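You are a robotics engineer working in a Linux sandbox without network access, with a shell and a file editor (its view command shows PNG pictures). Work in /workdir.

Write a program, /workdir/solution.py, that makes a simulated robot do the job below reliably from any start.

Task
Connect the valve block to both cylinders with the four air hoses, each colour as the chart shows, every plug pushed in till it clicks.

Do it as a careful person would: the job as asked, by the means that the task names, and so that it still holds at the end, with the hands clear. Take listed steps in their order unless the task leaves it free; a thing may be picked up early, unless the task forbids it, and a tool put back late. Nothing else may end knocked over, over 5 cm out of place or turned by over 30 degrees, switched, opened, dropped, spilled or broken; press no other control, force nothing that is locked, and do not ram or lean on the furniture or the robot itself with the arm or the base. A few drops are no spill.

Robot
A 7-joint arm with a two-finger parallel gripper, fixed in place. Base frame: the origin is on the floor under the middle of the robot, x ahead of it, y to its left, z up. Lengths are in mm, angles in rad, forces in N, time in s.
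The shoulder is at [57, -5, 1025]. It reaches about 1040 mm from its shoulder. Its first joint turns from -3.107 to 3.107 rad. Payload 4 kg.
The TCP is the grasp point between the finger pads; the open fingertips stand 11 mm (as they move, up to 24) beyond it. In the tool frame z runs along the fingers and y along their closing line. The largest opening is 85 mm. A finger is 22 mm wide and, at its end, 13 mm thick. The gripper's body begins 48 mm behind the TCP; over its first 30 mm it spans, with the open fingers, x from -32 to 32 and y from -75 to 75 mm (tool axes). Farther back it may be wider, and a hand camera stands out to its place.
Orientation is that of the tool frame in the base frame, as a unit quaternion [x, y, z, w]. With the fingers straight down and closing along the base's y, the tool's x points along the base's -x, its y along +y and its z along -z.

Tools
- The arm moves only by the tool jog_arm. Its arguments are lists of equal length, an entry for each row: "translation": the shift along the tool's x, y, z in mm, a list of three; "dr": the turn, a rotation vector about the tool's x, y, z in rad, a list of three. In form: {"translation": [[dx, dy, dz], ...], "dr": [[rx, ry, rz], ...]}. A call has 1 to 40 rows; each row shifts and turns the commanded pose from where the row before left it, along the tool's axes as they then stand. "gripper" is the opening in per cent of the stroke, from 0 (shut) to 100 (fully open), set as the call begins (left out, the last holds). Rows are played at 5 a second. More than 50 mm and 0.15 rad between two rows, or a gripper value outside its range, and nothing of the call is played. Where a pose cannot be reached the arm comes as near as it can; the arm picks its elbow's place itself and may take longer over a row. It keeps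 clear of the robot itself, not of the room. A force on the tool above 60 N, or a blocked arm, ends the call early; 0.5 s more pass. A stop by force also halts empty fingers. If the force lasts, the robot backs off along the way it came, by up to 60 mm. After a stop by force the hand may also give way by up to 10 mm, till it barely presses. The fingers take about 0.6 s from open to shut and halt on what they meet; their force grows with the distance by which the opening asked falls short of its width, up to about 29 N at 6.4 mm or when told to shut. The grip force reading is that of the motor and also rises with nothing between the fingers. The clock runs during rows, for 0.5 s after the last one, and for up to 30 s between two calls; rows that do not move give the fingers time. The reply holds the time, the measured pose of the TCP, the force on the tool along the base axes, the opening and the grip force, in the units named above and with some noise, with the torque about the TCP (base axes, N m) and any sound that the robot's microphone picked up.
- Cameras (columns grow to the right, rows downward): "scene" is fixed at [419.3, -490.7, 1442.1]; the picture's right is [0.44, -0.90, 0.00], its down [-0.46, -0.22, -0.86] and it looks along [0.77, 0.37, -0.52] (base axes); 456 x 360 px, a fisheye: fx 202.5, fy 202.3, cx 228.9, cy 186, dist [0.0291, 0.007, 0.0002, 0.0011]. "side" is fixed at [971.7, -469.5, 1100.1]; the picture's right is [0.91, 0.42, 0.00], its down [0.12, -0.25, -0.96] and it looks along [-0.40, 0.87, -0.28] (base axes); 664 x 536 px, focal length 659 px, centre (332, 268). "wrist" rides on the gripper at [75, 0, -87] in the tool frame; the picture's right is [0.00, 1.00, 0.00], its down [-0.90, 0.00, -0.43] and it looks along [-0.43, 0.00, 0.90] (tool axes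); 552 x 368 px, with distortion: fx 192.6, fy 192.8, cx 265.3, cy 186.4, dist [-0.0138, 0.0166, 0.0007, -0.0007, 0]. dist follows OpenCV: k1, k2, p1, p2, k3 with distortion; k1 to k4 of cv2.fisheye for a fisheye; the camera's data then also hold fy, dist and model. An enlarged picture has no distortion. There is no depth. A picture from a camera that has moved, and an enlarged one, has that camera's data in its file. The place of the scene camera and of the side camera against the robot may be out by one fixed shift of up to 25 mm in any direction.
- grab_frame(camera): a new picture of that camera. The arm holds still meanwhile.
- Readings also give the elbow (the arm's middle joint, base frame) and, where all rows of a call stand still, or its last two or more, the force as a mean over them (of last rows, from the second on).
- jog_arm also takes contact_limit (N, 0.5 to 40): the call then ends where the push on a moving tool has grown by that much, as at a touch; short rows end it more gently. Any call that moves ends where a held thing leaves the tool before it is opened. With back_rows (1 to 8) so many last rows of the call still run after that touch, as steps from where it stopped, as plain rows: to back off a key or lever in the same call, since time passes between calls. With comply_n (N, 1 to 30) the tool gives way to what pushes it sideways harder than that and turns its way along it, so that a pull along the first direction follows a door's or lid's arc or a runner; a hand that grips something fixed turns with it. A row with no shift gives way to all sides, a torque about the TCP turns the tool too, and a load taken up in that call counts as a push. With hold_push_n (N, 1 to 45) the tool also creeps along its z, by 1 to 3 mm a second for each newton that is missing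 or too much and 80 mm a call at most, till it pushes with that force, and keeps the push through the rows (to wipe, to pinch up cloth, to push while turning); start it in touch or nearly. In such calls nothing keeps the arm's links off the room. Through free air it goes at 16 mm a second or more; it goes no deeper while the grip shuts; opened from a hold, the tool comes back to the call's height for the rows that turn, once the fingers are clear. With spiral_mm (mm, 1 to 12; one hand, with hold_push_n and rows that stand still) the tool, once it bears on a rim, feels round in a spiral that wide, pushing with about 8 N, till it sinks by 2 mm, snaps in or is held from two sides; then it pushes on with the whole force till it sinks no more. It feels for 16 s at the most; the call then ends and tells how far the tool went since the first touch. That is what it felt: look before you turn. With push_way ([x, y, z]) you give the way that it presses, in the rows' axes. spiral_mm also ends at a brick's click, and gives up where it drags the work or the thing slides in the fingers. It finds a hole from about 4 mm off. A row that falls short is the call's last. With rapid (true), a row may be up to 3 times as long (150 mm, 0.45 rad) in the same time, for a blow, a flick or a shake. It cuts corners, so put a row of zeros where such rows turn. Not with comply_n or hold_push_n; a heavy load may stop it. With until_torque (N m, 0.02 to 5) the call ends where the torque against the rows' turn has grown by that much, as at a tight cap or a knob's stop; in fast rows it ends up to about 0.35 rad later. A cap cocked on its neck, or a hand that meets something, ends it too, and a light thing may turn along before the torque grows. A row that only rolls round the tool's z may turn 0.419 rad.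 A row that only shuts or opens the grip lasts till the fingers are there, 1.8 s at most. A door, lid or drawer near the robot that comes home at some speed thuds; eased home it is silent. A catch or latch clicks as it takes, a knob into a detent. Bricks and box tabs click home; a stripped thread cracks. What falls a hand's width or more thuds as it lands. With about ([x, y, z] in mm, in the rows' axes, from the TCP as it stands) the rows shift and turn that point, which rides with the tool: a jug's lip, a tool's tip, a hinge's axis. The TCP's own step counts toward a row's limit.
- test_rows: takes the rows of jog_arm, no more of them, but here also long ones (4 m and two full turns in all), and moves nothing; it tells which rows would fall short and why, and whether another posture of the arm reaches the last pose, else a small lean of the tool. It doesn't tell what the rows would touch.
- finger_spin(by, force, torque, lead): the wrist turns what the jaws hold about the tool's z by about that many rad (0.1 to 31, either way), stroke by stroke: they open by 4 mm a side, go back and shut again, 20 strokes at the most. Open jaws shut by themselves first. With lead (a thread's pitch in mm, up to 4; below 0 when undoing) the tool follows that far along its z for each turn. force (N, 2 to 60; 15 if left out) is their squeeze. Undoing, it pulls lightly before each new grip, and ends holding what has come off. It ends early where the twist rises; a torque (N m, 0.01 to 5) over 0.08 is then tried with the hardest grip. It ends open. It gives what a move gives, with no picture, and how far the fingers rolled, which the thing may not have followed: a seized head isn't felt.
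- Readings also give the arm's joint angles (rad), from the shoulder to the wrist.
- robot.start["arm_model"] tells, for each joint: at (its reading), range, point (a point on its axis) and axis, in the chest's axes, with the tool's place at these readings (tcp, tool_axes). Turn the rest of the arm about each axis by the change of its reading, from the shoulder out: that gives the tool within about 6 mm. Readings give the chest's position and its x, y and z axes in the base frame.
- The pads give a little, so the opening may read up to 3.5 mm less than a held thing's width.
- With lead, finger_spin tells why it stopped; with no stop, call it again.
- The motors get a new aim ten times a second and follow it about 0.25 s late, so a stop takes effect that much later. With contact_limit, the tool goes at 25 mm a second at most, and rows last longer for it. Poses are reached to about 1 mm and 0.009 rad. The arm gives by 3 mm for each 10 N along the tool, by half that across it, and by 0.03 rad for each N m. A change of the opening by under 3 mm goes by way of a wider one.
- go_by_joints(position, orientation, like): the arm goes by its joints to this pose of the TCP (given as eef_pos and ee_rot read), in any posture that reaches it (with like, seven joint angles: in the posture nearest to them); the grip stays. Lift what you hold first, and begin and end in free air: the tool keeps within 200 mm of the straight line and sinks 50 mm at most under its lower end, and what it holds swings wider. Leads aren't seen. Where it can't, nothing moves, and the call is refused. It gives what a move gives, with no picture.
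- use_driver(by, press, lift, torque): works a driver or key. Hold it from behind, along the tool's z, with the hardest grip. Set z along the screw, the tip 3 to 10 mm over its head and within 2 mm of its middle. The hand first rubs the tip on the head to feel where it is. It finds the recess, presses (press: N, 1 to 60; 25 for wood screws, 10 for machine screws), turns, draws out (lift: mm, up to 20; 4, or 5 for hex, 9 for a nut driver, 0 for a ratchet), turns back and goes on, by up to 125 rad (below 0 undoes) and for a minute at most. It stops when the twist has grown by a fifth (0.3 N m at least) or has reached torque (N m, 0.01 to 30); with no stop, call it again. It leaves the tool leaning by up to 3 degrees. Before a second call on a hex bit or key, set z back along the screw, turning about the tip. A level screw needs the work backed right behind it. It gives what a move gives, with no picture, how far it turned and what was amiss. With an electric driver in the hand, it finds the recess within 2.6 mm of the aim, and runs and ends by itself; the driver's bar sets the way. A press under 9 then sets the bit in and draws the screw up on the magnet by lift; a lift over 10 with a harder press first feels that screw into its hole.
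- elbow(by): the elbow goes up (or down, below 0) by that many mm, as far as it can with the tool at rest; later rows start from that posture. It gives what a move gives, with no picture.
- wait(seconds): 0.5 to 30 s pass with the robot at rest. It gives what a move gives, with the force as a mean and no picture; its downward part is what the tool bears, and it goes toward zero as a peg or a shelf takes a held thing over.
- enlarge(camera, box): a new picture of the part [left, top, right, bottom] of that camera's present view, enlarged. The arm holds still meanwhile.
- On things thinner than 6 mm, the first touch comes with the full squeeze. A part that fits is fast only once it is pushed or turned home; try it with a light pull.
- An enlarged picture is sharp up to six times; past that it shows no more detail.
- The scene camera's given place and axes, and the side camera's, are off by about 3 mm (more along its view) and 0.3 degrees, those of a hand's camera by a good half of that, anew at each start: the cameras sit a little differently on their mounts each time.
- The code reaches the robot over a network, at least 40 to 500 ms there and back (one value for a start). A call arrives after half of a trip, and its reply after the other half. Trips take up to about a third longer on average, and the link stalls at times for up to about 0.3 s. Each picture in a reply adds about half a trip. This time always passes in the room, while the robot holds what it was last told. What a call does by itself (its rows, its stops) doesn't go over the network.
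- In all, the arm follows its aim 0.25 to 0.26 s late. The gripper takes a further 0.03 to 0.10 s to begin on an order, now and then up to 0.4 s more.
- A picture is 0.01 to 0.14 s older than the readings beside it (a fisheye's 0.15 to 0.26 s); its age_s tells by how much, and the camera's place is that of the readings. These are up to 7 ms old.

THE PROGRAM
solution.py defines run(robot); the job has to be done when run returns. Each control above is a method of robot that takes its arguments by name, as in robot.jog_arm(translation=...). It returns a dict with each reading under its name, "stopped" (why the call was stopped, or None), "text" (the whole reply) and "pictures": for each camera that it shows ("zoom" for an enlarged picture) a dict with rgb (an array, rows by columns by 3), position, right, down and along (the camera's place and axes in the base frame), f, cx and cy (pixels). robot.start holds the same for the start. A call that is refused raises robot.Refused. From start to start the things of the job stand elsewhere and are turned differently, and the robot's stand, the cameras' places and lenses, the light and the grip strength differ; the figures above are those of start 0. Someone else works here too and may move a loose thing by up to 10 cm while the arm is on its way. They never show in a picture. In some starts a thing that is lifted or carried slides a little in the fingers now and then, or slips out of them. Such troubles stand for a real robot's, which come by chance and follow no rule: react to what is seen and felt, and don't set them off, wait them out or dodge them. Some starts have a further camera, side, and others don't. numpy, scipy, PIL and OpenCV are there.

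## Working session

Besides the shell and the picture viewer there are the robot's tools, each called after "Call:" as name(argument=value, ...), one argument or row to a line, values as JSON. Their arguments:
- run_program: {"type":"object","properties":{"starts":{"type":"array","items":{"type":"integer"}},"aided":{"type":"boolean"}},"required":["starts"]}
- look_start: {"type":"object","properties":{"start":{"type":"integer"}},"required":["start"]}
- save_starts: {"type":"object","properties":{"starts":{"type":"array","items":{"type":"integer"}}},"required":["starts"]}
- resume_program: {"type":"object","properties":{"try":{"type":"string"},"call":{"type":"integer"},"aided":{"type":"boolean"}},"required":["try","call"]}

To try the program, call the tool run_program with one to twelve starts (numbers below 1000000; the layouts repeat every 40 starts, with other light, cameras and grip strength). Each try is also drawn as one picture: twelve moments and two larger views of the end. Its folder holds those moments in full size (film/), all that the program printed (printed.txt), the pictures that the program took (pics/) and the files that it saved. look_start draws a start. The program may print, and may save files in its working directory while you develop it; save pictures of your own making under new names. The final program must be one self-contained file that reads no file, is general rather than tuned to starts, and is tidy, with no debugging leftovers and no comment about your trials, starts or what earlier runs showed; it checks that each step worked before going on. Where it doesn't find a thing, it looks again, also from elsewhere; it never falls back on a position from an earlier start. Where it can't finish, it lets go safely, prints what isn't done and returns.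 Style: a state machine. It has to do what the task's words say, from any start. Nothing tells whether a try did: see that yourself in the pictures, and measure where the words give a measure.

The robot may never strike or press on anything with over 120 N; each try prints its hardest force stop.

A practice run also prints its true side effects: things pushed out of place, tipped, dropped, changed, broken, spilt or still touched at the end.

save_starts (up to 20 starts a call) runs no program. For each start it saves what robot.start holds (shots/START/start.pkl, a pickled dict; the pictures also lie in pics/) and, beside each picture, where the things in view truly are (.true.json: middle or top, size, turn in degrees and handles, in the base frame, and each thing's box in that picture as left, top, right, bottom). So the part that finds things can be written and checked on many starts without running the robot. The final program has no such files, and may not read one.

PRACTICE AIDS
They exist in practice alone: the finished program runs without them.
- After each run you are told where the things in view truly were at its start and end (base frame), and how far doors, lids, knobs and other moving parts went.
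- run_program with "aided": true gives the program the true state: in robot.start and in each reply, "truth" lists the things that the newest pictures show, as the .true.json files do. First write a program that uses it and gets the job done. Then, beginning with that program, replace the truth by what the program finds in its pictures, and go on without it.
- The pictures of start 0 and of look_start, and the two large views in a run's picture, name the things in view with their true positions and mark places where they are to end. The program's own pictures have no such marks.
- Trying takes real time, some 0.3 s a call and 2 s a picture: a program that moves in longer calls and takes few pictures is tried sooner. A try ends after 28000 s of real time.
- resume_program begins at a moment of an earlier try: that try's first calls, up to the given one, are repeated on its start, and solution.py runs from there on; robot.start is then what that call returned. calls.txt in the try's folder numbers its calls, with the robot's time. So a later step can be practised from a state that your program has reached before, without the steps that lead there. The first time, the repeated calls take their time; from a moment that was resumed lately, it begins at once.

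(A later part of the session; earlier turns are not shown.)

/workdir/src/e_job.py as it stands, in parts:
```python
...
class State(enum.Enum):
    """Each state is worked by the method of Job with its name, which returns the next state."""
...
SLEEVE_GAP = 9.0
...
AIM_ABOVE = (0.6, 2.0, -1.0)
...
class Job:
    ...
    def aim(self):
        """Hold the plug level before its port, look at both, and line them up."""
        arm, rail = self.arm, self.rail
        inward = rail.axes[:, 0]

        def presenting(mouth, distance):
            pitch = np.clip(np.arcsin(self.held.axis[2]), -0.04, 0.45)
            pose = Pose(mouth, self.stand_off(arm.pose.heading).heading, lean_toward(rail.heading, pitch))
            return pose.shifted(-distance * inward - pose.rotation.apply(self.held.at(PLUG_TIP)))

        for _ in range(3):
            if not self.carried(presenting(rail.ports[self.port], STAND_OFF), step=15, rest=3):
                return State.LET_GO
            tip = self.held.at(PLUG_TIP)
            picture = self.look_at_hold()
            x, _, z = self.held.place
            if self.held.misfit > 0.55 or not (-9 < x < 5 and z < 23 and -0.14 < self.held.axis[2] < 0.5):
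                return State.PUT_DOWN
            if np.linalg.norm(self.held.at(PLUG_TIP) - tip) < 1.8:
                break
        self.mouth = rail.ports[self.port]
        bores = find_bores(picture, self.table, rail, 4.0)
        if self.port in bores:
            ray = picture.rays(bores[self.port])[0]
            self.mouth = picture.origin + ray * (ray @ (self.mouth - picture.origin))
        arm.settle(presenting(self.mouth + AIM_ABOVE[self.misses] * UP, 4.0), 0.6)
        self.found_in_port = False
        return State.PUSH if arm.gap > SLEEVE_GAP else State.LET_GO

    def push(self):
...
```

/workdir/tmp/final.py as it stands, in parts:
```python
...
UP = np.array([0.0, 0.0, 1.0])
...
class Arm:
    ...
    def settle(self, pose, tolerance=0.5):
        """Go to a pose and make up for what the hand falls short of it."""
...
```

Call:
run_program(
  starts=[1025,1033,1013],
)

```text
start 1025: the program ran to its end; ended at 234 s after 80 calls; force stops 0; side effects: none; picture: runs/049_start1025/film.png
truly, at the start (base frame, mm): red air hose middle [500.0, 296.0, 778.0]; red plug middle [447.0, 202.0, 747.0], turned -15.0 degrees; red plug middle [496.0, 189.0, 747.0], turned -15.0 degrees; blue air hose middle [16.0, 674.0, 743.0]; blue plug middle [-102.0, 620.0, 747.0], turned -55.0 degrees; blue plug middle [-73.0, 580.0, 747.0], turned -55.0 degrees; yellow air hose middle [163.0, 680.0, 743.0]; yellow plug middle [76.0, 599.0, 747.0], turned -53.0 degrees; yellow plug middle [106.0, 559.0, 747.0], turned -53.0 degrees; green air hose middle [569.0, 170.0, 743.0]; green plug middle [445.0, 131.0, 747.0], turned -62.0 degrees; green plug middle [468.0, 87.0, 747.0], turned -62.0 degrees
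truly, at the end (base frame, mm): red air hose middle [500.0, 296.0, 778.0]; red plug middle [447.0, 202.0, 747.0], turned -15.0 degrees; red plug middle [496.0, 189.0, 747.0], turned -15.0 degrees; blue air hose middle [16.0, 674.0, 743.0]; blue plug middle [-102.0, 620.0, 747.0], turned -55.0 degrees; blue plug middle [-73.0, 580.0, 747.0], turned -55.0 degrees; yellow air hose middle [163.0, 680.0, 743.0]; yellow plug middle [76.0, 599.0, 747.0], turned -53.0 degrees; yellow plug middle [106.0, 559.0, 747.0], turned -53.0 degrees; green air hose middle [569.0, 170.0, 743.0]; green plug middle [445.0, 131.0, 747.0], turned -62.0 degrees; green plug middle [468.0, 87.0, 747.0], turned -62.0 degrees; hose chart middle [501.0, 598.0, 873.0], turned -58.0 degrees
EARLY {'yellow': (0, 4), 'red': (1, 2), 'green': (5, 6), 'blue': (3, 7)} rail [331. 447. 740.] 0.78 az 1.03
5 100 0.0 roll -3.28 True [ 116.  227. 1375.] []
4 100 0.0 roll -3.38 True [  75.  250. 1363.] []
3 100 0.0 roll -3.48 True [  37.  271. 1349.] []
2 100 0.0 roll -3.58 True [1.000e+00 2.850e+02 1.329e+03] []
1 100 0.0 roll -3.74 True [ -68.  309. 1280.] []
0 100 0.0 roll -3.83 True [-119.  336. 1201.] []
5 57 0.1 roll -3.27 True [ 150.  220. 1372.] []
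4 57 0.1 roll -3.38 True [  92.  254. 1358.] []
3 57 0.1 roll -3.47 True [  42.  277. 1337.] []
2 57 0.1 roll -3.57 True [  -5.  298. 1314.] []
1 57 0.1 roll -3.73 True [ -75.  314. 1270.] []
0 57 0.1 roll -3.81 True [-131.  332. 1197.] []
5 57 0.35 roll -3.27 True [ 162.  182. 1392.] []
4 57 0.35 roll -3.38 True [ 115.  209. 1386.] []
3 57 0.35 roll -3.47 True [  61.  238. 1376.] []
2 57 0.35 roll -3.57 True [ -58.  281. 1315.] []
1 57 0.35 roll -3.73 True [-128.  282. 1271.] []
0 57 0.35 roll -3.81 True [-174.  289. 1226.] []

start 1033: the program ran to its end; ended at 225 s after 77 calls; force stops 0; side effects: none; picture: runs/049_start1033/film.png
truly, at the start (base frame, mm): red air hose middle [453.0, 358.0, 815.0]; red plug middle [417.0, 289.0, 747.0], turned -29.0 degrees; red plug middle [461.0, 265.0, 747.0], turned -29.0 degrees; blue air hose middle [3.0, 724.0, 743.0]; blue plug middle [-92.0, 635.0, 747.0], turned -36.0 degrees; blue plug middle [-52.0, 606.0, 747.0], turned -36.0 degrees; yellow air hose middle [76.0, 620.0, 743.0]; yellow plug middle [33.0, 497.0, 747.0], turned -9.0 degrees; yellow plug middle [82.0, 490.0, 747.0], turned -9.0 degrees; green air hose middle [614.0, 200.0, 743.0]; green plug middle [521.0, 108.0, 747.0], turned -35.0 degrees; green plug middle [562.0, 80.0, 747.0], turned -35.0 degrees
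truly, at the end (base frame, mm): red air hose middle [453.0, 358.0, 815.0]; red plug middle [417.0, 289.0, 747.0], turned -29.0 degrees; red plug middle [461.0, 265.0, 747.0], turned -29.0 degrees; blue air hose middle [3.0, 724.0, 743.0]; blue plug middle [-92.0, 635.0, 747.0], turned -36.0 degrees; blue plug middle [-52.0, 606.0, 747.0], turned -36.0 degrees; yellow air hose middle [76.0, 620.0, 743.0]; yellow plug middle [33.0, 497.0, 747.0], turned -9.0 degrees; yellow plug middle [82.0, 490.0, 747.0], turned -9.0 degrees; green air hose middle [614.0, 200.0, 743.0]; green plug middle [521.0, 108.0, 747.0], turned -35.0 degrees; green plug middle [562.0, 80.0, 747.0], turned -35.0 degrees
EARLY {'yellow': (0, 4), 'red': (1, 2), 'green': (5, 6), 'blue': (3, 7)} rail [332. 446. 741.] 0.79 az 1.02
5 100 0.0 roll -3.27 True [ 117.  227. 1378.] []
4 100 0.0 roll -3.37 True [  76.  245. 1365.] []
3 100 0.0 roll -3.47 True [  36.  267. 1350.] []
2 100 0.0 roll -3.57 True [   8.  281. 1332.] []
1 100 0.0 roll -3.73 True [ -65.  312. 1278.] []
0 100 0.0 roll -3.82 True [-120.  334. 1208.] []
5 57 0.1 roll -3.26 True [ 155.  216. 1373.] []
4 57 0.1 roll -3.37 True [  96.  254. 1361.] []
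3 57 0.1 roll -3.46 True [  50.  275. 1346.] []
2 57 0.1 roll -3.56 True [-1.000e+00  2.950e+02  1.315e+03] []
1 57 0.1 roll -3.72 True [ -82.  318. 1257.] []
0 57 0.1 roll -3.81 True [-130.  329. 1205.] []
5 57 0.35 roll -3.26 True [ 161.  181. 1392.] []
4 57 0.35 roll -3.37 True [ 111.  211. 1388.] []
3 57 0.35 roll -3.46 True [  59.  235. 1373.] []
2 57 0.35 roll -3.56 True [ -69.  285. 1307.] []
1 57 0.35 roll -3.72 True [-131.  282. 1274.] []
0 57 0.35 roll -3.81 True [-166.  286. 1231.] []

start 1013: the program ran to its end; ended at 227 s after 77 calls; force stops 0; side effects: none; picture: runs/049_start1013/film.png
truly, at the start (base frame, mm): red air hose middle [513.0, 289.0, 743.0]; red plug middle [394.0, 250.0, 747.0], turned -23.0 degrees; red plug middle [440.0, 230.0, 747.0], turned -23.0 degrees; blue air hose middle [179.0, 781.0, 743.0]; blue plug middle [51.0, 756.0, 747.0], turned -68.0 degrees; blue plug middle [70.0, 710.0, 747.0], turned -68.0 degrees; yellow air hose middle [226.0, 574.0, 774.0]; yellow plug middle [115.0, 526.0, 747.0], turned -49.0 degrees; yellow plug middle [148.0, 488.0, 748.0], turned -49.0 degrees; green air hose middle [766.0, 236.0, 743.0]; green plug middle [638.0, 213.0, 747.0], turned -69.0 degrees; green plug middle [656.0, 167.0, 747.0], turned -69.0 degrees
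truly, at the end (base frame, mm): red air hose middle [513.0, 289.0, 743.0]; red plug middle [394.0, 250.0, 747.0], turned -23.0 degrees; red plug middle [440.0, 230.0, 747.0], turned -23.0 degrees; blue air hose middle [179.0, 781.0, 743.0]; blue plug middle [51.0, 756.0, 747.0], turned -68.0 degrees; blue plug middle [70.0, 710.0, 747.0], turned -68.0 degrees; yellow air hose middle [226.0, 574.0, 774.0]; yellow plug middle [115.0, 526.0, 747.0], turned -49.0 degrees; yellow plug middle [148.0, 488.0, 748.0], turned -49.0 degrees; green air hose middle [766.0, 236.0, 743.0]; green plug middle [638.0, 213.0, 747.0], turned -69.0 degrees; green plug middle [656.0, 167.0, 747.0], turned -69.0 degrees; hose chart middle [485.0, 730.0, 873.0], turned -45.0 degrees
EARLY {'yellow': (0, 4), 'red': (1, 2), 'green': (5, 6), 'blue': (3, 7)} rail [368. 480. 740.] 0.79 az 1.0
5 100 0.0 roll -3.25 True [ 145.  237. 1361.] []
4 100 0.0 roll -3.35 True [ 104.  267. 1347.] []
3 100 0.0 roll -3.44 True [  64.  288. 1331.] []
2 100 0.0 roll -3.53 True [  31.  306. 1315.] []
1 100 0.0 roll -3.68 True [ -31.  334. 1264.] []
0 100 0.0 roll -3.77 True [ -87.  366. 1174.] []
5 57 0.1 roll -3.25 True [ 166.  240. 1353.] []
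4 57 0.1 roll -3.34 True [ 113.  273. 1338.] []
3 57 0.1 roll -3.43 True [  72.  299. 1320.] []
2 57 0.1 roll -3.52 True [  27.  320. 1293.] []
1 57 0.1 roll -3.67 True [ -39.  341. 1250.] []
0 57 0.1 roll -3.75 True [ -98.  364. 1166.] []
5 57 0.35 roll -3.25 True [ 167.  203. 1379.] []
4 57 0.35 roll -3.34 True [ 121.  238. 1371.] []
3 57 0.35 roll -3.43 True [  69.  267. 1351.] []
2 57 0.35 roll -3.52 True [   4.  285. 1328.] []
1 57 0.35 roll -3.67 True [ -91.  306. 1268.] []
0 57 0.35 roll -3.75 True [-137.  319. 1218.] []
```

```bash
cd /workdir; for s in 1025 1033 1013; do echo == $s; grep -v bore runs/049_start$s/log.txt | awk '/SURVEY/{exit} {print}' | cut -c1-250 | sed -n '/MEASURE/,$p'; done
```

```text
== 1025
== MEASURE_PORTS None None
  15 move P([-80.0 -130.0 280.0] 2 l0.00)  err[1.1 1.9 -0.7] F[0.6 0.4 -0.7] gap 85.1 q3 1.8 q7 2.61 
  30 jump P([-80.0 -130.0 280.0] -331 l0.20)  err[0.0 0.1 -0.2] F[0.7 -0.6 0.0] gap 85.1 q3 0.1 q7 -2.48 
  33 move P([-70.0 -160.0 120.0] -334 l0.20)  err[0.2 0.3 -0.3] F[0.4 -0.2 -0.8] gap 85.1 q3 -0.0 q7 -2.35 
pic 002_table
pic 003_ports
  36 move P([-60.0 -0.0 120.0] -360 l0.45)  err[-0.1 0.7 1.6] F[0.0 0.2 0.1] gap 85.1 q3 0.6 q7 -2.92 
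pic 004_ports
  38 move P([-70.0 160.0 120.0] -377 l0.10)  err[99.9 -88.0 2.1] F[-0.1 -0.6 0.2] gap 85.1 q3 0.7 q7 -2.99 out of reach, approached as far as the arm can: row 1 (row 1: the arm would meet the robot's body; short by 5.0 mm and 0.017 rad)
  39 move P([-61.2 27.2 200.0] -363 l0.39)  err[0.0 0.2 -77.8] F[-1.1 -0.5 1.2] gap 85.1 q3 0.7 q7 -2.99 out of reach, approached as far as the arm can: row 1 (row 1: the arm would meet the robot's body; short by 37.0 mm and 0.0 rad)
  44 move P([-61.0 27.4 122.2] -305 l0.00) {'contact_limit': 5} err[0.4 -2.3 -0.6] F[0.8 -0.3 -0.9] gap 85.1 q3 0.5 q7 -2.16 
  45 move P([-61.0 27.4 200.0] -305 l0.00)  err[-1.3 -0.5 0.1] F[-0.6 -0.1 0.3] gap 85.1 q3 0.6 q7 -2.22 
  47 move P([-70.0 160.0 280.0] -290 l0.00)  err[0.4 -2.2 1.5] F[-0.2 -1.2 0.1] gap 85.1 q3 0.5 q7 -2.29 
  61 jump P([-70.0 160.0 280.0] -17 l0.00)  err[0.3 0.1 0.1] F[-0.2 -0.8 0.0] gap 85.1 q3 -0.1 q7 2.24 
  62 move P([-70.0 160.0 280.0] -17 l0.00) {'gripper': 100} err[0.2 0.2 -0.0] F[0.0 0.1 0.0] gap 85.1 q3 -0.1 q7 2.24 
  64 move P([-70.0 160.0 120.0] -17 l0.10)  err[-2.1 1.6 -0.2] F[0.5 0.3 -0.5] gap 85.1 q3 -0.0 q7 2.14 
pic 005_ports
rail [330.7 446.9 739.9] 0.78 [2.0 -1.9 1.5] [1.6 -0.2 1.0] 0.03
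== READ_CHART None None
  68 move P([-10.0 -0.0 280.0] 0 l0.80)  err[-0.4 0.9 -0.6] F[-0.4 -0.1 -0.0] gap 85.1 q3 0.5 q7 1.74 
pic 006_chart
pic 007_chartz
wiring {'yellow': (0, 4), 'red': (1, 2), 'green': (5, 6), 'blue': (3, 7)}
== 1033
== MEASURE_PORTS None None
  10 move P([-80.0 -130.0 280.0] -6 l0.00)  err[0.6 -0.5 1.4] F[0.0 0.3 -0.4] gap 85.4 q3 1.8 q7 2.53 
  25 jump P([-80.0 -130.0 280.0] -331 l0.20)  err[-0.1 -0.2 0.4] F[0.4 -0.1 0.2] gap 85.4 q3 0.0 q7 -2.47 
  27 move P([-70.0 -160.0 120.0] -334 l0.20)  err[-2.1 -2.8 0.8] F[0.1 -0.1 -0.6] gap 85.4 q3 0.0 q7 -2.34 
pic 001_table
pic 002_ports
  30 move P([-60.0 0.0 120.0] -360 l0.45)  err[1.2 1.1 2.5] F[0.1 0.3 0.1] gap 85.4 q3 0.5 q7 -2.92 
pic 003_ports
  32 move P([-70.0 160.0 120.0] -377 l0.10)  err[98.7 -83.9 2.8] F[0.5 0.4 -0.1] gap 85.4 q3 0.8 q7 -2.99 out of reach, approached as far as the arm can: row 2 (row 2: the arm would meet the robot's body; short by 32.0 mm and 0.087 rad)
  32 move P([-59.6 30.9 200.0] -363 l0.38)  err[0.0 -0.2 -77.1] F[0.1 -0.6 -0.3] gap 85.4 q3 0.7 q7 -2.98 out of reach, approached as far as the arm can: row 1 (row 1: the arm would meet the robot's body; short by 39.0 mm and 0.0 rad)
  37 move P([-59.8 30.8 122.9] -304 l0.00) {'contact_limit': 5} err[0.0 2.0 -3.3] F[0.6 0.4 -0.5] gap 85.4 q3 0.5 q7 -2.15 
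  39 move P([-59.8 30.8 200.0] -304 l0.00)  err[1.6 2.4 -3.3] F[-0.6 0.7 0.4] gap 85.4 q3 0.6 q7 -2.21 
  40 move P([-70.0 160.0 280.0] -290 l0.00)  err[-3.8 2.2 -2.1] F[1.1 0.3 -0.5] gap 85.4 q3 0.6 q7 -2.29 
  54 jump P([-70.0 160.0 280.0] -17 l0.00)  err[0.5 -0.2 0.1] F[0.0 0.7 -0.6] gap 85.4 q3 -0.1 q7 2.24 
  55 move P([-70.0 160.0 280.0] -17 l0.00) {'gripper': 100} err[0.4 -0.2 0.1] F[0.4 0.2 0.2] gap 85.4 q3 -0.1 q7 2.24 
  58 move P([-70.0 160.0 120.0] -17 l0.10)  err[2.0 0.7 -0.1] F[0.3 -0.0 -0.5] gap 85.4 q3 -0.0 q7 2.14 
pic 004_ports
rail [332.3 445.8 740.6] 0.79 [-0.1 0.5 1.9] [-0.2 1.0 -0.3] 0.02
== READ_CHART None None
  61 move P([-10.0 -0.0 280.0] -0 l0.80)  err[-0.1 0.4 0.4] F[0.4 -0.2 0.1] gap 85.4 q3 0.5 q7 1.75 
pic 005_chart
pic 006_chartz
wiring {'yellow': (0, 4), 'red': (1, 2), 'green': (5, 6), 'blue': (3, 7)}
== 1013
== MEASURE_PORTS None None
  10 move P([-80.0 -130.0 280.0] -11 l0.00)  err[-5.3 -19.9 18.4] F[0.6 0.3 -0.1] gap 85.2 q3 1.7 q7 2.35 out of reach, approached as far as the arm can: row 4 (row 4: joint 1 at its end (1 is at the shoulder); short by 28.0 mm and 0.07 rad)
  24 jump P([-80.0 -130.0 280.0] -331 l0.20)  err[-0.4 -0.2 -0.1] F[0.4 0.3 0.1] gap 85.2 q3 0.0 q7 -2.48 
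  27 move P([-70.0 -160.0 120.0] -334 l0.20)  err[-1.4 -2.3 0.6] F[0.2 -0.3 -0.5] gap 85.2 q3 0.0 q7 -2.37 
pic 001_table
pic 002_ports
  30 move P([-60.0 0.0 120.0] -360 l0.45)  err[-3.8 -0.8 -0.9] F[-0.2 0.1 0.2] gap 85.2 q3 0.5 q7 -2.86 
pic 003_ports
  34 move P([-70.0 160.0 120.0] -377 l0.10)  err[6.3 -7.9 -0.3] F[0.3 0.4 -0.9] gap 85.2 q3 2.0 q7 -3.06 out of reach, approached as far as the arm can: row 5 (row 5: joint 7 at its end (1 is at the shoulder); short by 10.0 mm and 0.035 rad)
  35 move P([-71.1 150.0 200.0] -376 l0.12)  err[-4.6 -1.1 -42.3] F[-0.4 -0.5 0.0] gap 85.2 q3 2.1 q7 -3.06 out of reach, approached as far as the arm can: row 2 (row 2: joint 7 at its end (1 is at the shoulder); short by 41.0 mm and 0.017 rad)
  40 move P([-75.2 152.5 157.7] -294 l0.00) {'contact_limit': 5} err[4.0 2.2 1.8] F[-0.1 0.8 0.8] gap 85.2 q3 1.6 q7 -1.73 
  41 move P([-75.2 152.5 200.0] -294 l0.00)  err[6.6 1.1 3.3] F[-0.8 0.4 0.5] gap 85.2 q3 1.6 q7 -1.77 
  43 move P([-70.0 160.0 280.0] -294 l0.00)  err[5.5 1.6 1.0] F[-0.0 -0.4 0.6] gap 85.2 q3 1.5 q7 -1.92 
  56 jump P([-70.0 160.0 280.0] -17 l0.00)  err[-0.0 -0.1 -0.2] F[0.1 0.8 -0.6] gap 85.2 q3 -0.0 q7 2.32 
  57 move P([-70.0 160.0 280.0] -17 l0.00) {'gripper': 100} err[-0.0 -0.1 0.2] F[0.2 -0.0 0.2] gap 85.2 q3 -0.0 q7 2.32 
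  59 move P([-70.0 160.0 120.0] -17 l0.10)  err[0.3 2.1 -1.3] F[-0.1 0.0 -1.0] gap 85.2 q3 -0.0 q7 2.22 
pic 004_ports
rail [367.6 480.4 740.3] 0.79 [0.7 -2.4 -1.3] [1.2 2.0 0.3] 0.02
== READ_CHART None None
  63 move P([-10.0 0.0 280.0] 0 l0.80)  err[-0.9 -1.7 1.0] F[0.2 -0.3 -0.0] gap 85.2 q3 0.4 q7 2.06 
pic 005_chart
pic 006_chartz
wiring {'yellow': (0, 4), 'red': (1, 2), 'green': (5, 6), 'blue': (3, 7)}
```

```bash
cd /workdir; for f in runs/0[2-4]*/log.txt; do awk -v f=$f '/^==/{s=$2} /out of reach|refused/{print s, f}' $f; done | awk '{print $1}' | sort | uniq -c; for f in runs/0[2-4]*/log.txt; do awk -v f=$f '/^==/{s=$2} /out of reach/ && (s=="AIM"||s=="HOIST"||s=="PUSH"||s=="GRASP"||s=="LET_GO"||s=="EXAMINE"){print s, f, substr($0,1,270)}' $f; done | tail -30
```

```text
     12 CARRY
      6 CHOOSE
      4 DRAW_IN
      4 FIND_RAIL
      6 GRASP
      1 INSPECT
      1 LET_GO
     13 MEASURE_PORTS
      1 PARK
      4 READ_CHART
      4 runs/047_start147/log.txt
      7 runs/047_start213/log.txt
      8 runs/047_start221/log.txt
GRASP runs/020_start28/log.txt   191 move P([-227.5 106.8 49.9] -140 l0.00)  err[5.0 -0.3 1.6] F[-0.8 -0.2 -0.1] gap 29.4 q3 -1.5 q7 -1.06 out of reach, approached as far as the arm can: row 1 (row 1: joint 4 at its end (1 is at the shoulder); short by 4.0 mm and 0.0 rad)
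GRASP runs/020_start28/log.txt   217 move P([-225.8 106.1 46.5] -139 l0.00)  err[2.1 0.7 9.7] F[0.0 0.7 0.0] gap 28.8 q3 -1.5 q7 -1.02 out of reach, approached as far as the arm can: row 1 (row 1: joint 4 at its end (1 is at the shoulder); short by 11.0 mm and 0.0 rad)
GRASP runs/020_start28/log.txt   243 move P([-224.7 107.0 50.7] -140 l0.00)  err[-0.6 3.0 6.9] F[0.2 0.6 0.1] gap 29.4 q3 -1.5 q7 -1.04 out of reach, approached as far as the arm can: row 1 (row 1: joint 4 at its end (1 is at the shoulder); short by 7.0 mm and 0.0 rad)
GRASP runs/020_start28/log.txt   263 move P([-250.2 85.3 105.0] -140 l0.00) {'gripper': np.float64(24.705882352941178)} err[10.4 10.0 1.1] F[0.2 -0.1 0.6] gap 21.1 q3 -0.3 q7 0.40 out of reach, approached as far as the arm can: row 1 (row 1: joint 4 at its end (1 is at the shoulder); short by 16.0 mm
GRASP runs/020_start28/log.txt   264 move P([-250.2 85.3 76.3] -140 l0.00)  err[9.7 8.8 27.8] F[0.4 0.4 0.5] gap 21.1 q3 -0.6 q7 0.24 out of reach, approached as far as the arm can: row 1 (row 1: joint 4 at its end (1 is at the shoulder); short by 30.0 mm and 0.035 rad)
GRASP runs/020_start28/log.txt   288 move P([-225.8 106.1 46.5] -140 l0.00)  err[0.5 2.1 11.9] F[-0.3 -0.7 0.3] gap 28.8 q3 -1.5 q7 -1.03 out of reach, approached as far as the arm can: row 1 (row 1: joint 4 at its end (1 is at the shoulder); short by 11.0 mm and 0.0 rad)
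LET_GO runs/031_start5/log.txt   281 move P([21.1 309.1 149.5] -359 l0.00)  err[-1.8 -0.1 -25.8] F[-0.1 0.8 -0.5] gap 26.4 q3 1.8 q7 -3.06 out of reach, approached as far as the arm can: row 2 (row 2: joint 7 at its end (1 is at the shoulder); short by 12.0 mm and 0.0 rad)
```

```bash
cd /workdir; for f in runs/0[2-4]*/log.txt; do awk -v f=$f '/^==/{s=$2} (s=="AIM") && / move / && !/q7 -?[0-9.]+ $/ {print s, f, substr($0,1,250)}' $f; done | tail -12; echo; for f in runs/0[2-4]*/log.txt; do awk -v f=$f '/^==/{s=$2} /out of reach/ && (s=="CARRY"||s=="INSPECT"||s=="DRAW_IN"||s=="CHOOSE"){print s, f, substr($0,1,240)}' $f; done | sed 's/out of reach, approached as far as the arm can//'
```

```text
AIM runs/041_start30/log.txt   1928 move P([-37.2 -217.7 60.8] -360 l0.05)  err[-0.2 -0.3 -0.5] F[-0.3 0.4 -0.5] gap 15.1 q3 0.6 q7 -2.48 stops so far: 1
AIM runs/041_start30/log.txt   1948 move P([-60.0 -217.6 58.5] -360 l0.05)  err[-0.7 0.5 0.2] F[0.1 0.1 -0.5] gap 15.1 q3 0.6 q7 -2.45 stops so far: 1
AIM runs/041_start30/log.txt   1950 move P([-37.7 -217.3 57.4] -360 l0.05)  err[-1.5 1.2 0.9] F[0.0 -0.3 -0.4] gap 15.1 q3 0.6 q7 -2.48 stops so far: 1
AIM runs/041_start30/log.txt   1951 move P([-37.5 -219.2 56.6] -360 l0.05)  err[-0.5 0.4 0.5] F[-0.4 0.1 -0.2] gap 15.1 q3 0.6 q7 -2.48 stops so far: 1
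AIM runs/041_start30/log.txt   1952 move P([-37.6 -218.0 56.9] -360 l0.05)  err[-0.6 0.3 1.2] F[-0.1 0.4 0.1] gap 15.1 q3 0.6 q7 -2.48 stops so far: 1
AIM runs/041_start30/log.txt   1954 move P([-37.5 -217.9 56.2] -360 l0.05)  err[-0.9 -0.3 0.6] F[-0.1 -0.2 -0.5] gap 15.1 q3 0.6 q7 -2.48 stops so far: 1
AIM runs/041_start30/log.txt   2130 move P([-61.5 -218.0 59.9] 0 l0.10)  err[-0.1 0.5 -0.9] F[0.3 0.1 -0.4] gap 15.2 q3 -0.7 q7 2.88 stops so far: 1
AIM runs/041_start30/log.txt   2132 move P([-61.8 -217.7 57.2] 0 l0.13)  err[-0.2 1.0 -1.0] F[0.2 0.3 -0.1] gap 15.2 q3 -0.7 q7 2.86 stops so far: 1
AIM runs/041_start30/log.txt   2134 move P([-39.5 -217.0 58.0] 0 l0.13)  err[-1.6 -0.3 -0.4] F[0.4 0.3 -0.4] gap 15.2 q3 -0.7 q7 2.88 stops so far: 1
AIM runs/041_start30/log.txt   2135 move P([-38.2 -217.9 58.4] 0 l0.13)  err[-1.2 -0.2 -1.4] F[0.3 0.1 -0.3] gap 15.2 q3 -0.7 q7 2.88 stops so far: 1
AIM runs/041_start30/log.txt   2137 move P([-38.5 -217.7 59.4] 0 l0.13)  err[-0.1 -0.6 -0.8] F[-0.0 0.1 -0.4] gap 15.2 q3 -0.7 q7 2.89 stops so far: 1
AIM runs/041_start30/log.txt   2138 move P([-39.0 -216.6 58.8] 0 l0.13)  err[0.1 -0.7 -1.3] F[0.1 0.4 0.1] gap 15.2 q3 -0.7 q7 2.88 stops so far: 1

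CARRY runs/020_start28/log.txt   163 move P([-275.0 150.0 -5.0] -180 l0.00)  err[53.1 -35.5 49.7] F[0.2 0.2 -0.4] gap 14.8 q3 -1.5 q7 -1.30 : row 10 (row 10: joint 4 at its end (1 is at the shoulder); short by 8.0 mm and 0.05
INSPECT runs/029_start40/log.txt   590 move P([-19.2 -217.2 200.0] 0 l0.10)  err[0.4 -0.3 -42.2] F[0.4 -0.4 -0.3] gap 25.4 q3 -1.8 q7 3.06 : row 2 (row 2: joint 7 at its end (1 is at the shoulder); short by 12.0 mm and 0.0 rad)
CARRY runs/031_start5/log.txt   278 move P([90.0 300.0 75.0] -360 l0.00) {'contact_limit': 7} err[-55.1 -42.3 29.5] F[0.6 -0.0 -0.3] gap 14.9 q3 1.9 q7 -3.06 : row 29 (row 29: joint 7 at its end (1 is at the shoulder); short
CHOOSE runs/031_start5/log.txt   281 move P([19.8 310.3 200.0] -359 l0.00)  err[-1.5 0.3 -66.9] F[-0.4 0.1 0.1] gap 26.4 q3 1.8 q7 -3.06 : row 1 (row 1: joint 7 at its end (1 is at the shoulder); short by 29.0 mm and 0.0 rad)
CARRY runs/040_start10/log.txt   386 move P([-275.0 122.6 10.0] -270 l0.02) {'contact_limit': 7} err[1.4 -0.2 18.4] F[-0.4 -0.2 -0.2] gap 14.7 q3 0.1 q7 -1.67 : row 28 (row 28: the arm would meet the robot's body; short by 7.
CARRY runs/040_start15/log.txt   256 move P([-275.0 -146.3 10.0] 90 l0.08) {'contact_limit': 7} err[27.1 40.4 101.5] F[0.2 0.7 -0.1] gap 14.8 q3 -2.3 q7 3.06 : row 21 (row 21: joint 6, 7 at its end (1 is at the shoulder); sho
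CHOOSE runs/040_start15/log.txt   260 move P([-248.0 -105.9 200.0] 74 l0.02)  err[-3.4 2.5 -12.9] F[-0.1 -0.9 0.0] gap 40.7 q3 -2.4 q7 3.07 : row 2 (row 2: joint 6, 7 at its end (1 is at the shoulder); short by 12.0 mm and 0.0
CARRY runs/040_start15/log.txt   1252 move P([-275.0 138.3 10.0] -450 l0.18) {'contact_limit': 7} err[23.9 -57.0 98.7] F[-0.4 -0.5 -0.1] gap 14.7 q3 2.4 q7 -3.06 : row 26 (row 26: the arm would meet the robot's body; short by
CARRY runs/040_start15/log.txt   1255 move P([-250.9 81.4 130.0] -445 l0.12)  err[-0.1 -0.1 -21.3] F[0.2 -0.6 -0.6] gap 40.4 q3 2.4 q7 -3.06 : row 1 (row 1: the arm would meet the robot's body; short by 22.0 mm and 0.0 rad)
CHOOSE runs/040_start15/log.txt   1256 move P([-251.0 81.3 200.0] -445 l0.12)  err[0.0 0.1 -91.3] F[1.1 -0.2 -0.9] gap 40.4 q3 2.4 q7 -3.06 : row 1 (row 1: the arm would meet the robot's body; short by 31.0 mm and 0.0 rad)
DRAW_IN runs/040_start17/log.txt   626 move P([-224.0 49.5 26.5] -180 l0.03) {'contact_limit': 5} err[3.3 46.4 -0.6] F[-0.2 -0.1 -0.8] gap 30.3 q3 -1.5 q7 -1.76 : row 17 (row 17: joint 4 at its end (1 is at the shoulder); short
CARRY runs/040_start5/log.txt   899 move P([-275.0 64.5 10.0] -90 l0.04) {'contact_limit': 7} err[0.0 1.2 19.3] F[0.1 -0.6 -0.7] gap 15.0 q3 -0.2 q7 0.74 : row 33 (row 33: the arm would meet the robot's body; short by 9.0 mm
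CARRY runs/041_start15/log.txt   208 move P([-275.0 -45.6 10.0] 90 l0.28) {'contact_limit': 7} err[-1.1 1.7 62.1] F[1.0 0.0 -0.8] gap 14.6 q3 -2.2 q7 3.06 : row 23 (row 23: joint 6, 7 at its end (1 is at the shoulder); short 
DRAW_IN runs/041_start15/log.txt   841 move P([-224.0 -36.5 26.5] -180 l0.00) {'contact_limit': 5} err[1.5 -16.1 0.1] F[0.2 -0.2 -1.1] gap 29.7 q3 -1.5 q7 -1.37 : row 34 (row 34: joint 4 at its end (1 is at the shoulder); short
DRAW_IN runs/041_start15/log.txt   846 move P([-223.0 27.3 26.5] -180 l0.01) {'contact_limit': 5} err[2.8 -60.7 0.1] F[0.5 0.8 -0.3] gap 29.7 q3 -1.5 q7 -1.46 : row 11 (row 11: joint 4 at its end (1 is at the shoulder); short b
DRAW_IN runs/041_start15/log.txt   851 move P([-221.6 46.0 26.6] -180 l0.01) {'contact_limit': 5} err[3.8 -47.0 1.1] F[-0.0 0.1 -0.3] gap 29.7 q3 -1.5 q7 -1.60 : row 17 (row 17: joint 4 at its end (1 is at the shoulder); short 
CARRY runs/041_start17/log.txt   2116 move P([-275.0 134.6 10.0] -450 l0.28) {'contact_limit': 7} err[11.5 -20.7 101.4] F[-0.1 -0.8 0.2] gap 14.9 q3 2.3 q7 -3.06 : row 30 (row 30: the arm would meet the robot's body; short by
CARRY runs/041_start17/log.txt   2119 move P([-263.5 113.8 130.0] -447 l0.22)  err[0.4 -0.2 -17.4] F[-0.1 -0.1 -0.1] gap 40.0 q3 2.3 q7 -3.06 : row 1 (row 1: the arm would meet the robot's body; short by 17.0 mm and 0.0 rad)
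CHOOSE runs/041_start17/log.txt   2120 move P([-263.1 113.6 200.0] -447 l0.22)  err[0.0 0.0 -87.5] F[0.4 0.4 0.0] gap 40.0 q3 2.3 q7 -3.06 : row 1 (row 1: the arm would meet the robot's body; short by 44.0 mm and 0.0 rad)
CARRY runs/041_start2/log.txt   883 move P([-275.0 155.9 10.0] -90 l0.04) {'contact_limit': 7} err[-0.7 -0.8 17.7] F[-0.6 -0.6 -0.8] gap 15.0 q3 -0.1 q7 0.78 : row 31 (row 31: the arm would meet the robot's body; short by 6.
CARRY runs/041_start30/log.txt   159 move P([-275.0 -75.9 10.0] 90 l0.00) {'contact_limit': 7} err[-10.8 57.8 102.3] F[-0.4 -0.7 -1.0] gap 14.6 q3 -2.1 q7 3.06 : row 24 (row 24: joint 6, 7 at its end (1 is at the shoulder); s
CHOOSE runs/041_start30/log.txt   163 move P([-241.7 -27.4 200.0] 82 l0.02)  err[0.4 -0.1 -34.7] F[0.5 0.2 -0.9] gap 40.4 q3 -2.1 q7 3.06 : row 2 (row 2: joint 6, 7 at its end (1 is at the shoulder); short by 34.0 mm and 0.0 r
```

```bash
cd /workdir; for f in runs/0[2-4]*/log.txt; do awk -v f=$f '/^==/{s=$2} (s=="AIM") && / move / {t=$0; sub(/ *\|? *stops so far: [0-9]+/,"",t); if (t !~ /q7 -?[0-9.]+ *$/) print s, f, substr(t,1,250)}' $f; done | tail -12
python3 - <<'E'
p='/workdir/src/e_job.py'; s=open(p).read()
old='''        arm.settle(presenting(self.mouth + AIM_ABOVE[self.misses] * UP, 4.0), 0.6)
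        self.found_in_port = False
        return State.PUSH if arm.gap > SLEEVE_GAP else State.LET_GO
'''
new='''        lined_up = arm.settle(presenting(self.mouth + AIM_ABOVE[self.misses] * UP, 4.0), 0.6)
        if arm.gap < SLEEVE_GAP:
            return State.LET_GO
        self.found_in_port = False
        return State.PUSH if lined_up else State.PUT_DOWN
'''
assert old in s
open(p,'w').write(s.replace(old,new))
E
cat final.py
```

```text
"""Builds the final solution.py from src/, without the practice logging."""
import ast, glob, re, sys
text = "\n".join(open(f).read() for f in sorted(glob.glob("src/[a-z]_*.py")))
text = "".join(line for line in text.splitlines(True) if not line.rstrip().endswith("#DEV"))
text = text.replace(", name=None)", ")").replace("except self.robot.Refused as why:", "except self.robot.Refused:")
text = re.sub(r'\.look\("\w+"\)', ".look()", text)
text = re.sub(r'(\.zoom\(.*), "(over|cross|held|ports|chartz|plug|seat)"\)', r"\1)", text)
text = re.sub(r"picture = (Picture\(reply.*)\n +return picture\n", r"return \1\n", text)
tree = ast.parse(text)
open(sys.argv[1] if len(sys.argv) > 1 else "solution.py", "w").write(text)
for k, line in enumerate(text.splitlines(), 1):
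    if len(line) > 120: print("long", k, len(line), line.strip()[:60])
words = re.findall(r"\w+", text)
names = {n.name for n in ast.walk(tree) if isinstance(n, (ast.FunctionDef, ast.ClassDef))}
names |= {n.id for n in ast.walk(tree) if isinstance(n, ast.Name)} | {n.attr for n in ast.walk(tree) if isinstance(n, ast.Attribute) and isinstance(n.ctx, ast.Store)}
names |= {a.asname or a.name for n in ast.walk(tree) if isinstance(n, (ast.Import, ast.ImportFrom)) for a in n.names}
import builtins
print("used once:", sorted(n for n in names if words.count(n) == 1 and n.upper() not in words and not hasattr(builtins, n)))
for f in ast.walk(tree):
    if isinstance(f, ast.FunctionDef):
        st = {n.id for n in ast.walk(f) if isinstance(n, ast.Name) and isinstance(n.ctx, ast.Store)} | {a.arg for a in f.args.args}
        ld = {n.id for n in ast.walk(f) if isinstance(n, ast.Name) and isinstance(n.ctx, ast.Load)}
        if st - ld - {"_", "self"}: print("unused in", f.name, st - ld - {"_", "self"})
print("no docstring:", [f.name for f in ast.walk(tree) if isinstance(f, (ast.FunctionDef, ast.ClassDef)) and not ast.get_docstring(f) and f.end_lineno - f.lineno > 3])
print(re.findall(r"trace\(|keep\(|note\(|_RAIL|_KEPT|open\(|DEV|truth", text), len(text.splitlines()), "lines")
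```

```bash
cd /workdir; python3 final.py; cp solution.py tmp/final_050.py; rm -rf src_050; cp -r src src_050; python3 -m pyflakes solution.py 2>&1 | head
```

```text
used once: []
no docstring: ['__init__', 'project', '__init__', 'misses', '__init__', '__init__', '__init__', '__init__', 'run', 'cost']
['_RAIL', '_RAIL', '_RAIL', '_RAIL', '_RAIL'] 1531 lines
python3.13: No module named pyflakes
```

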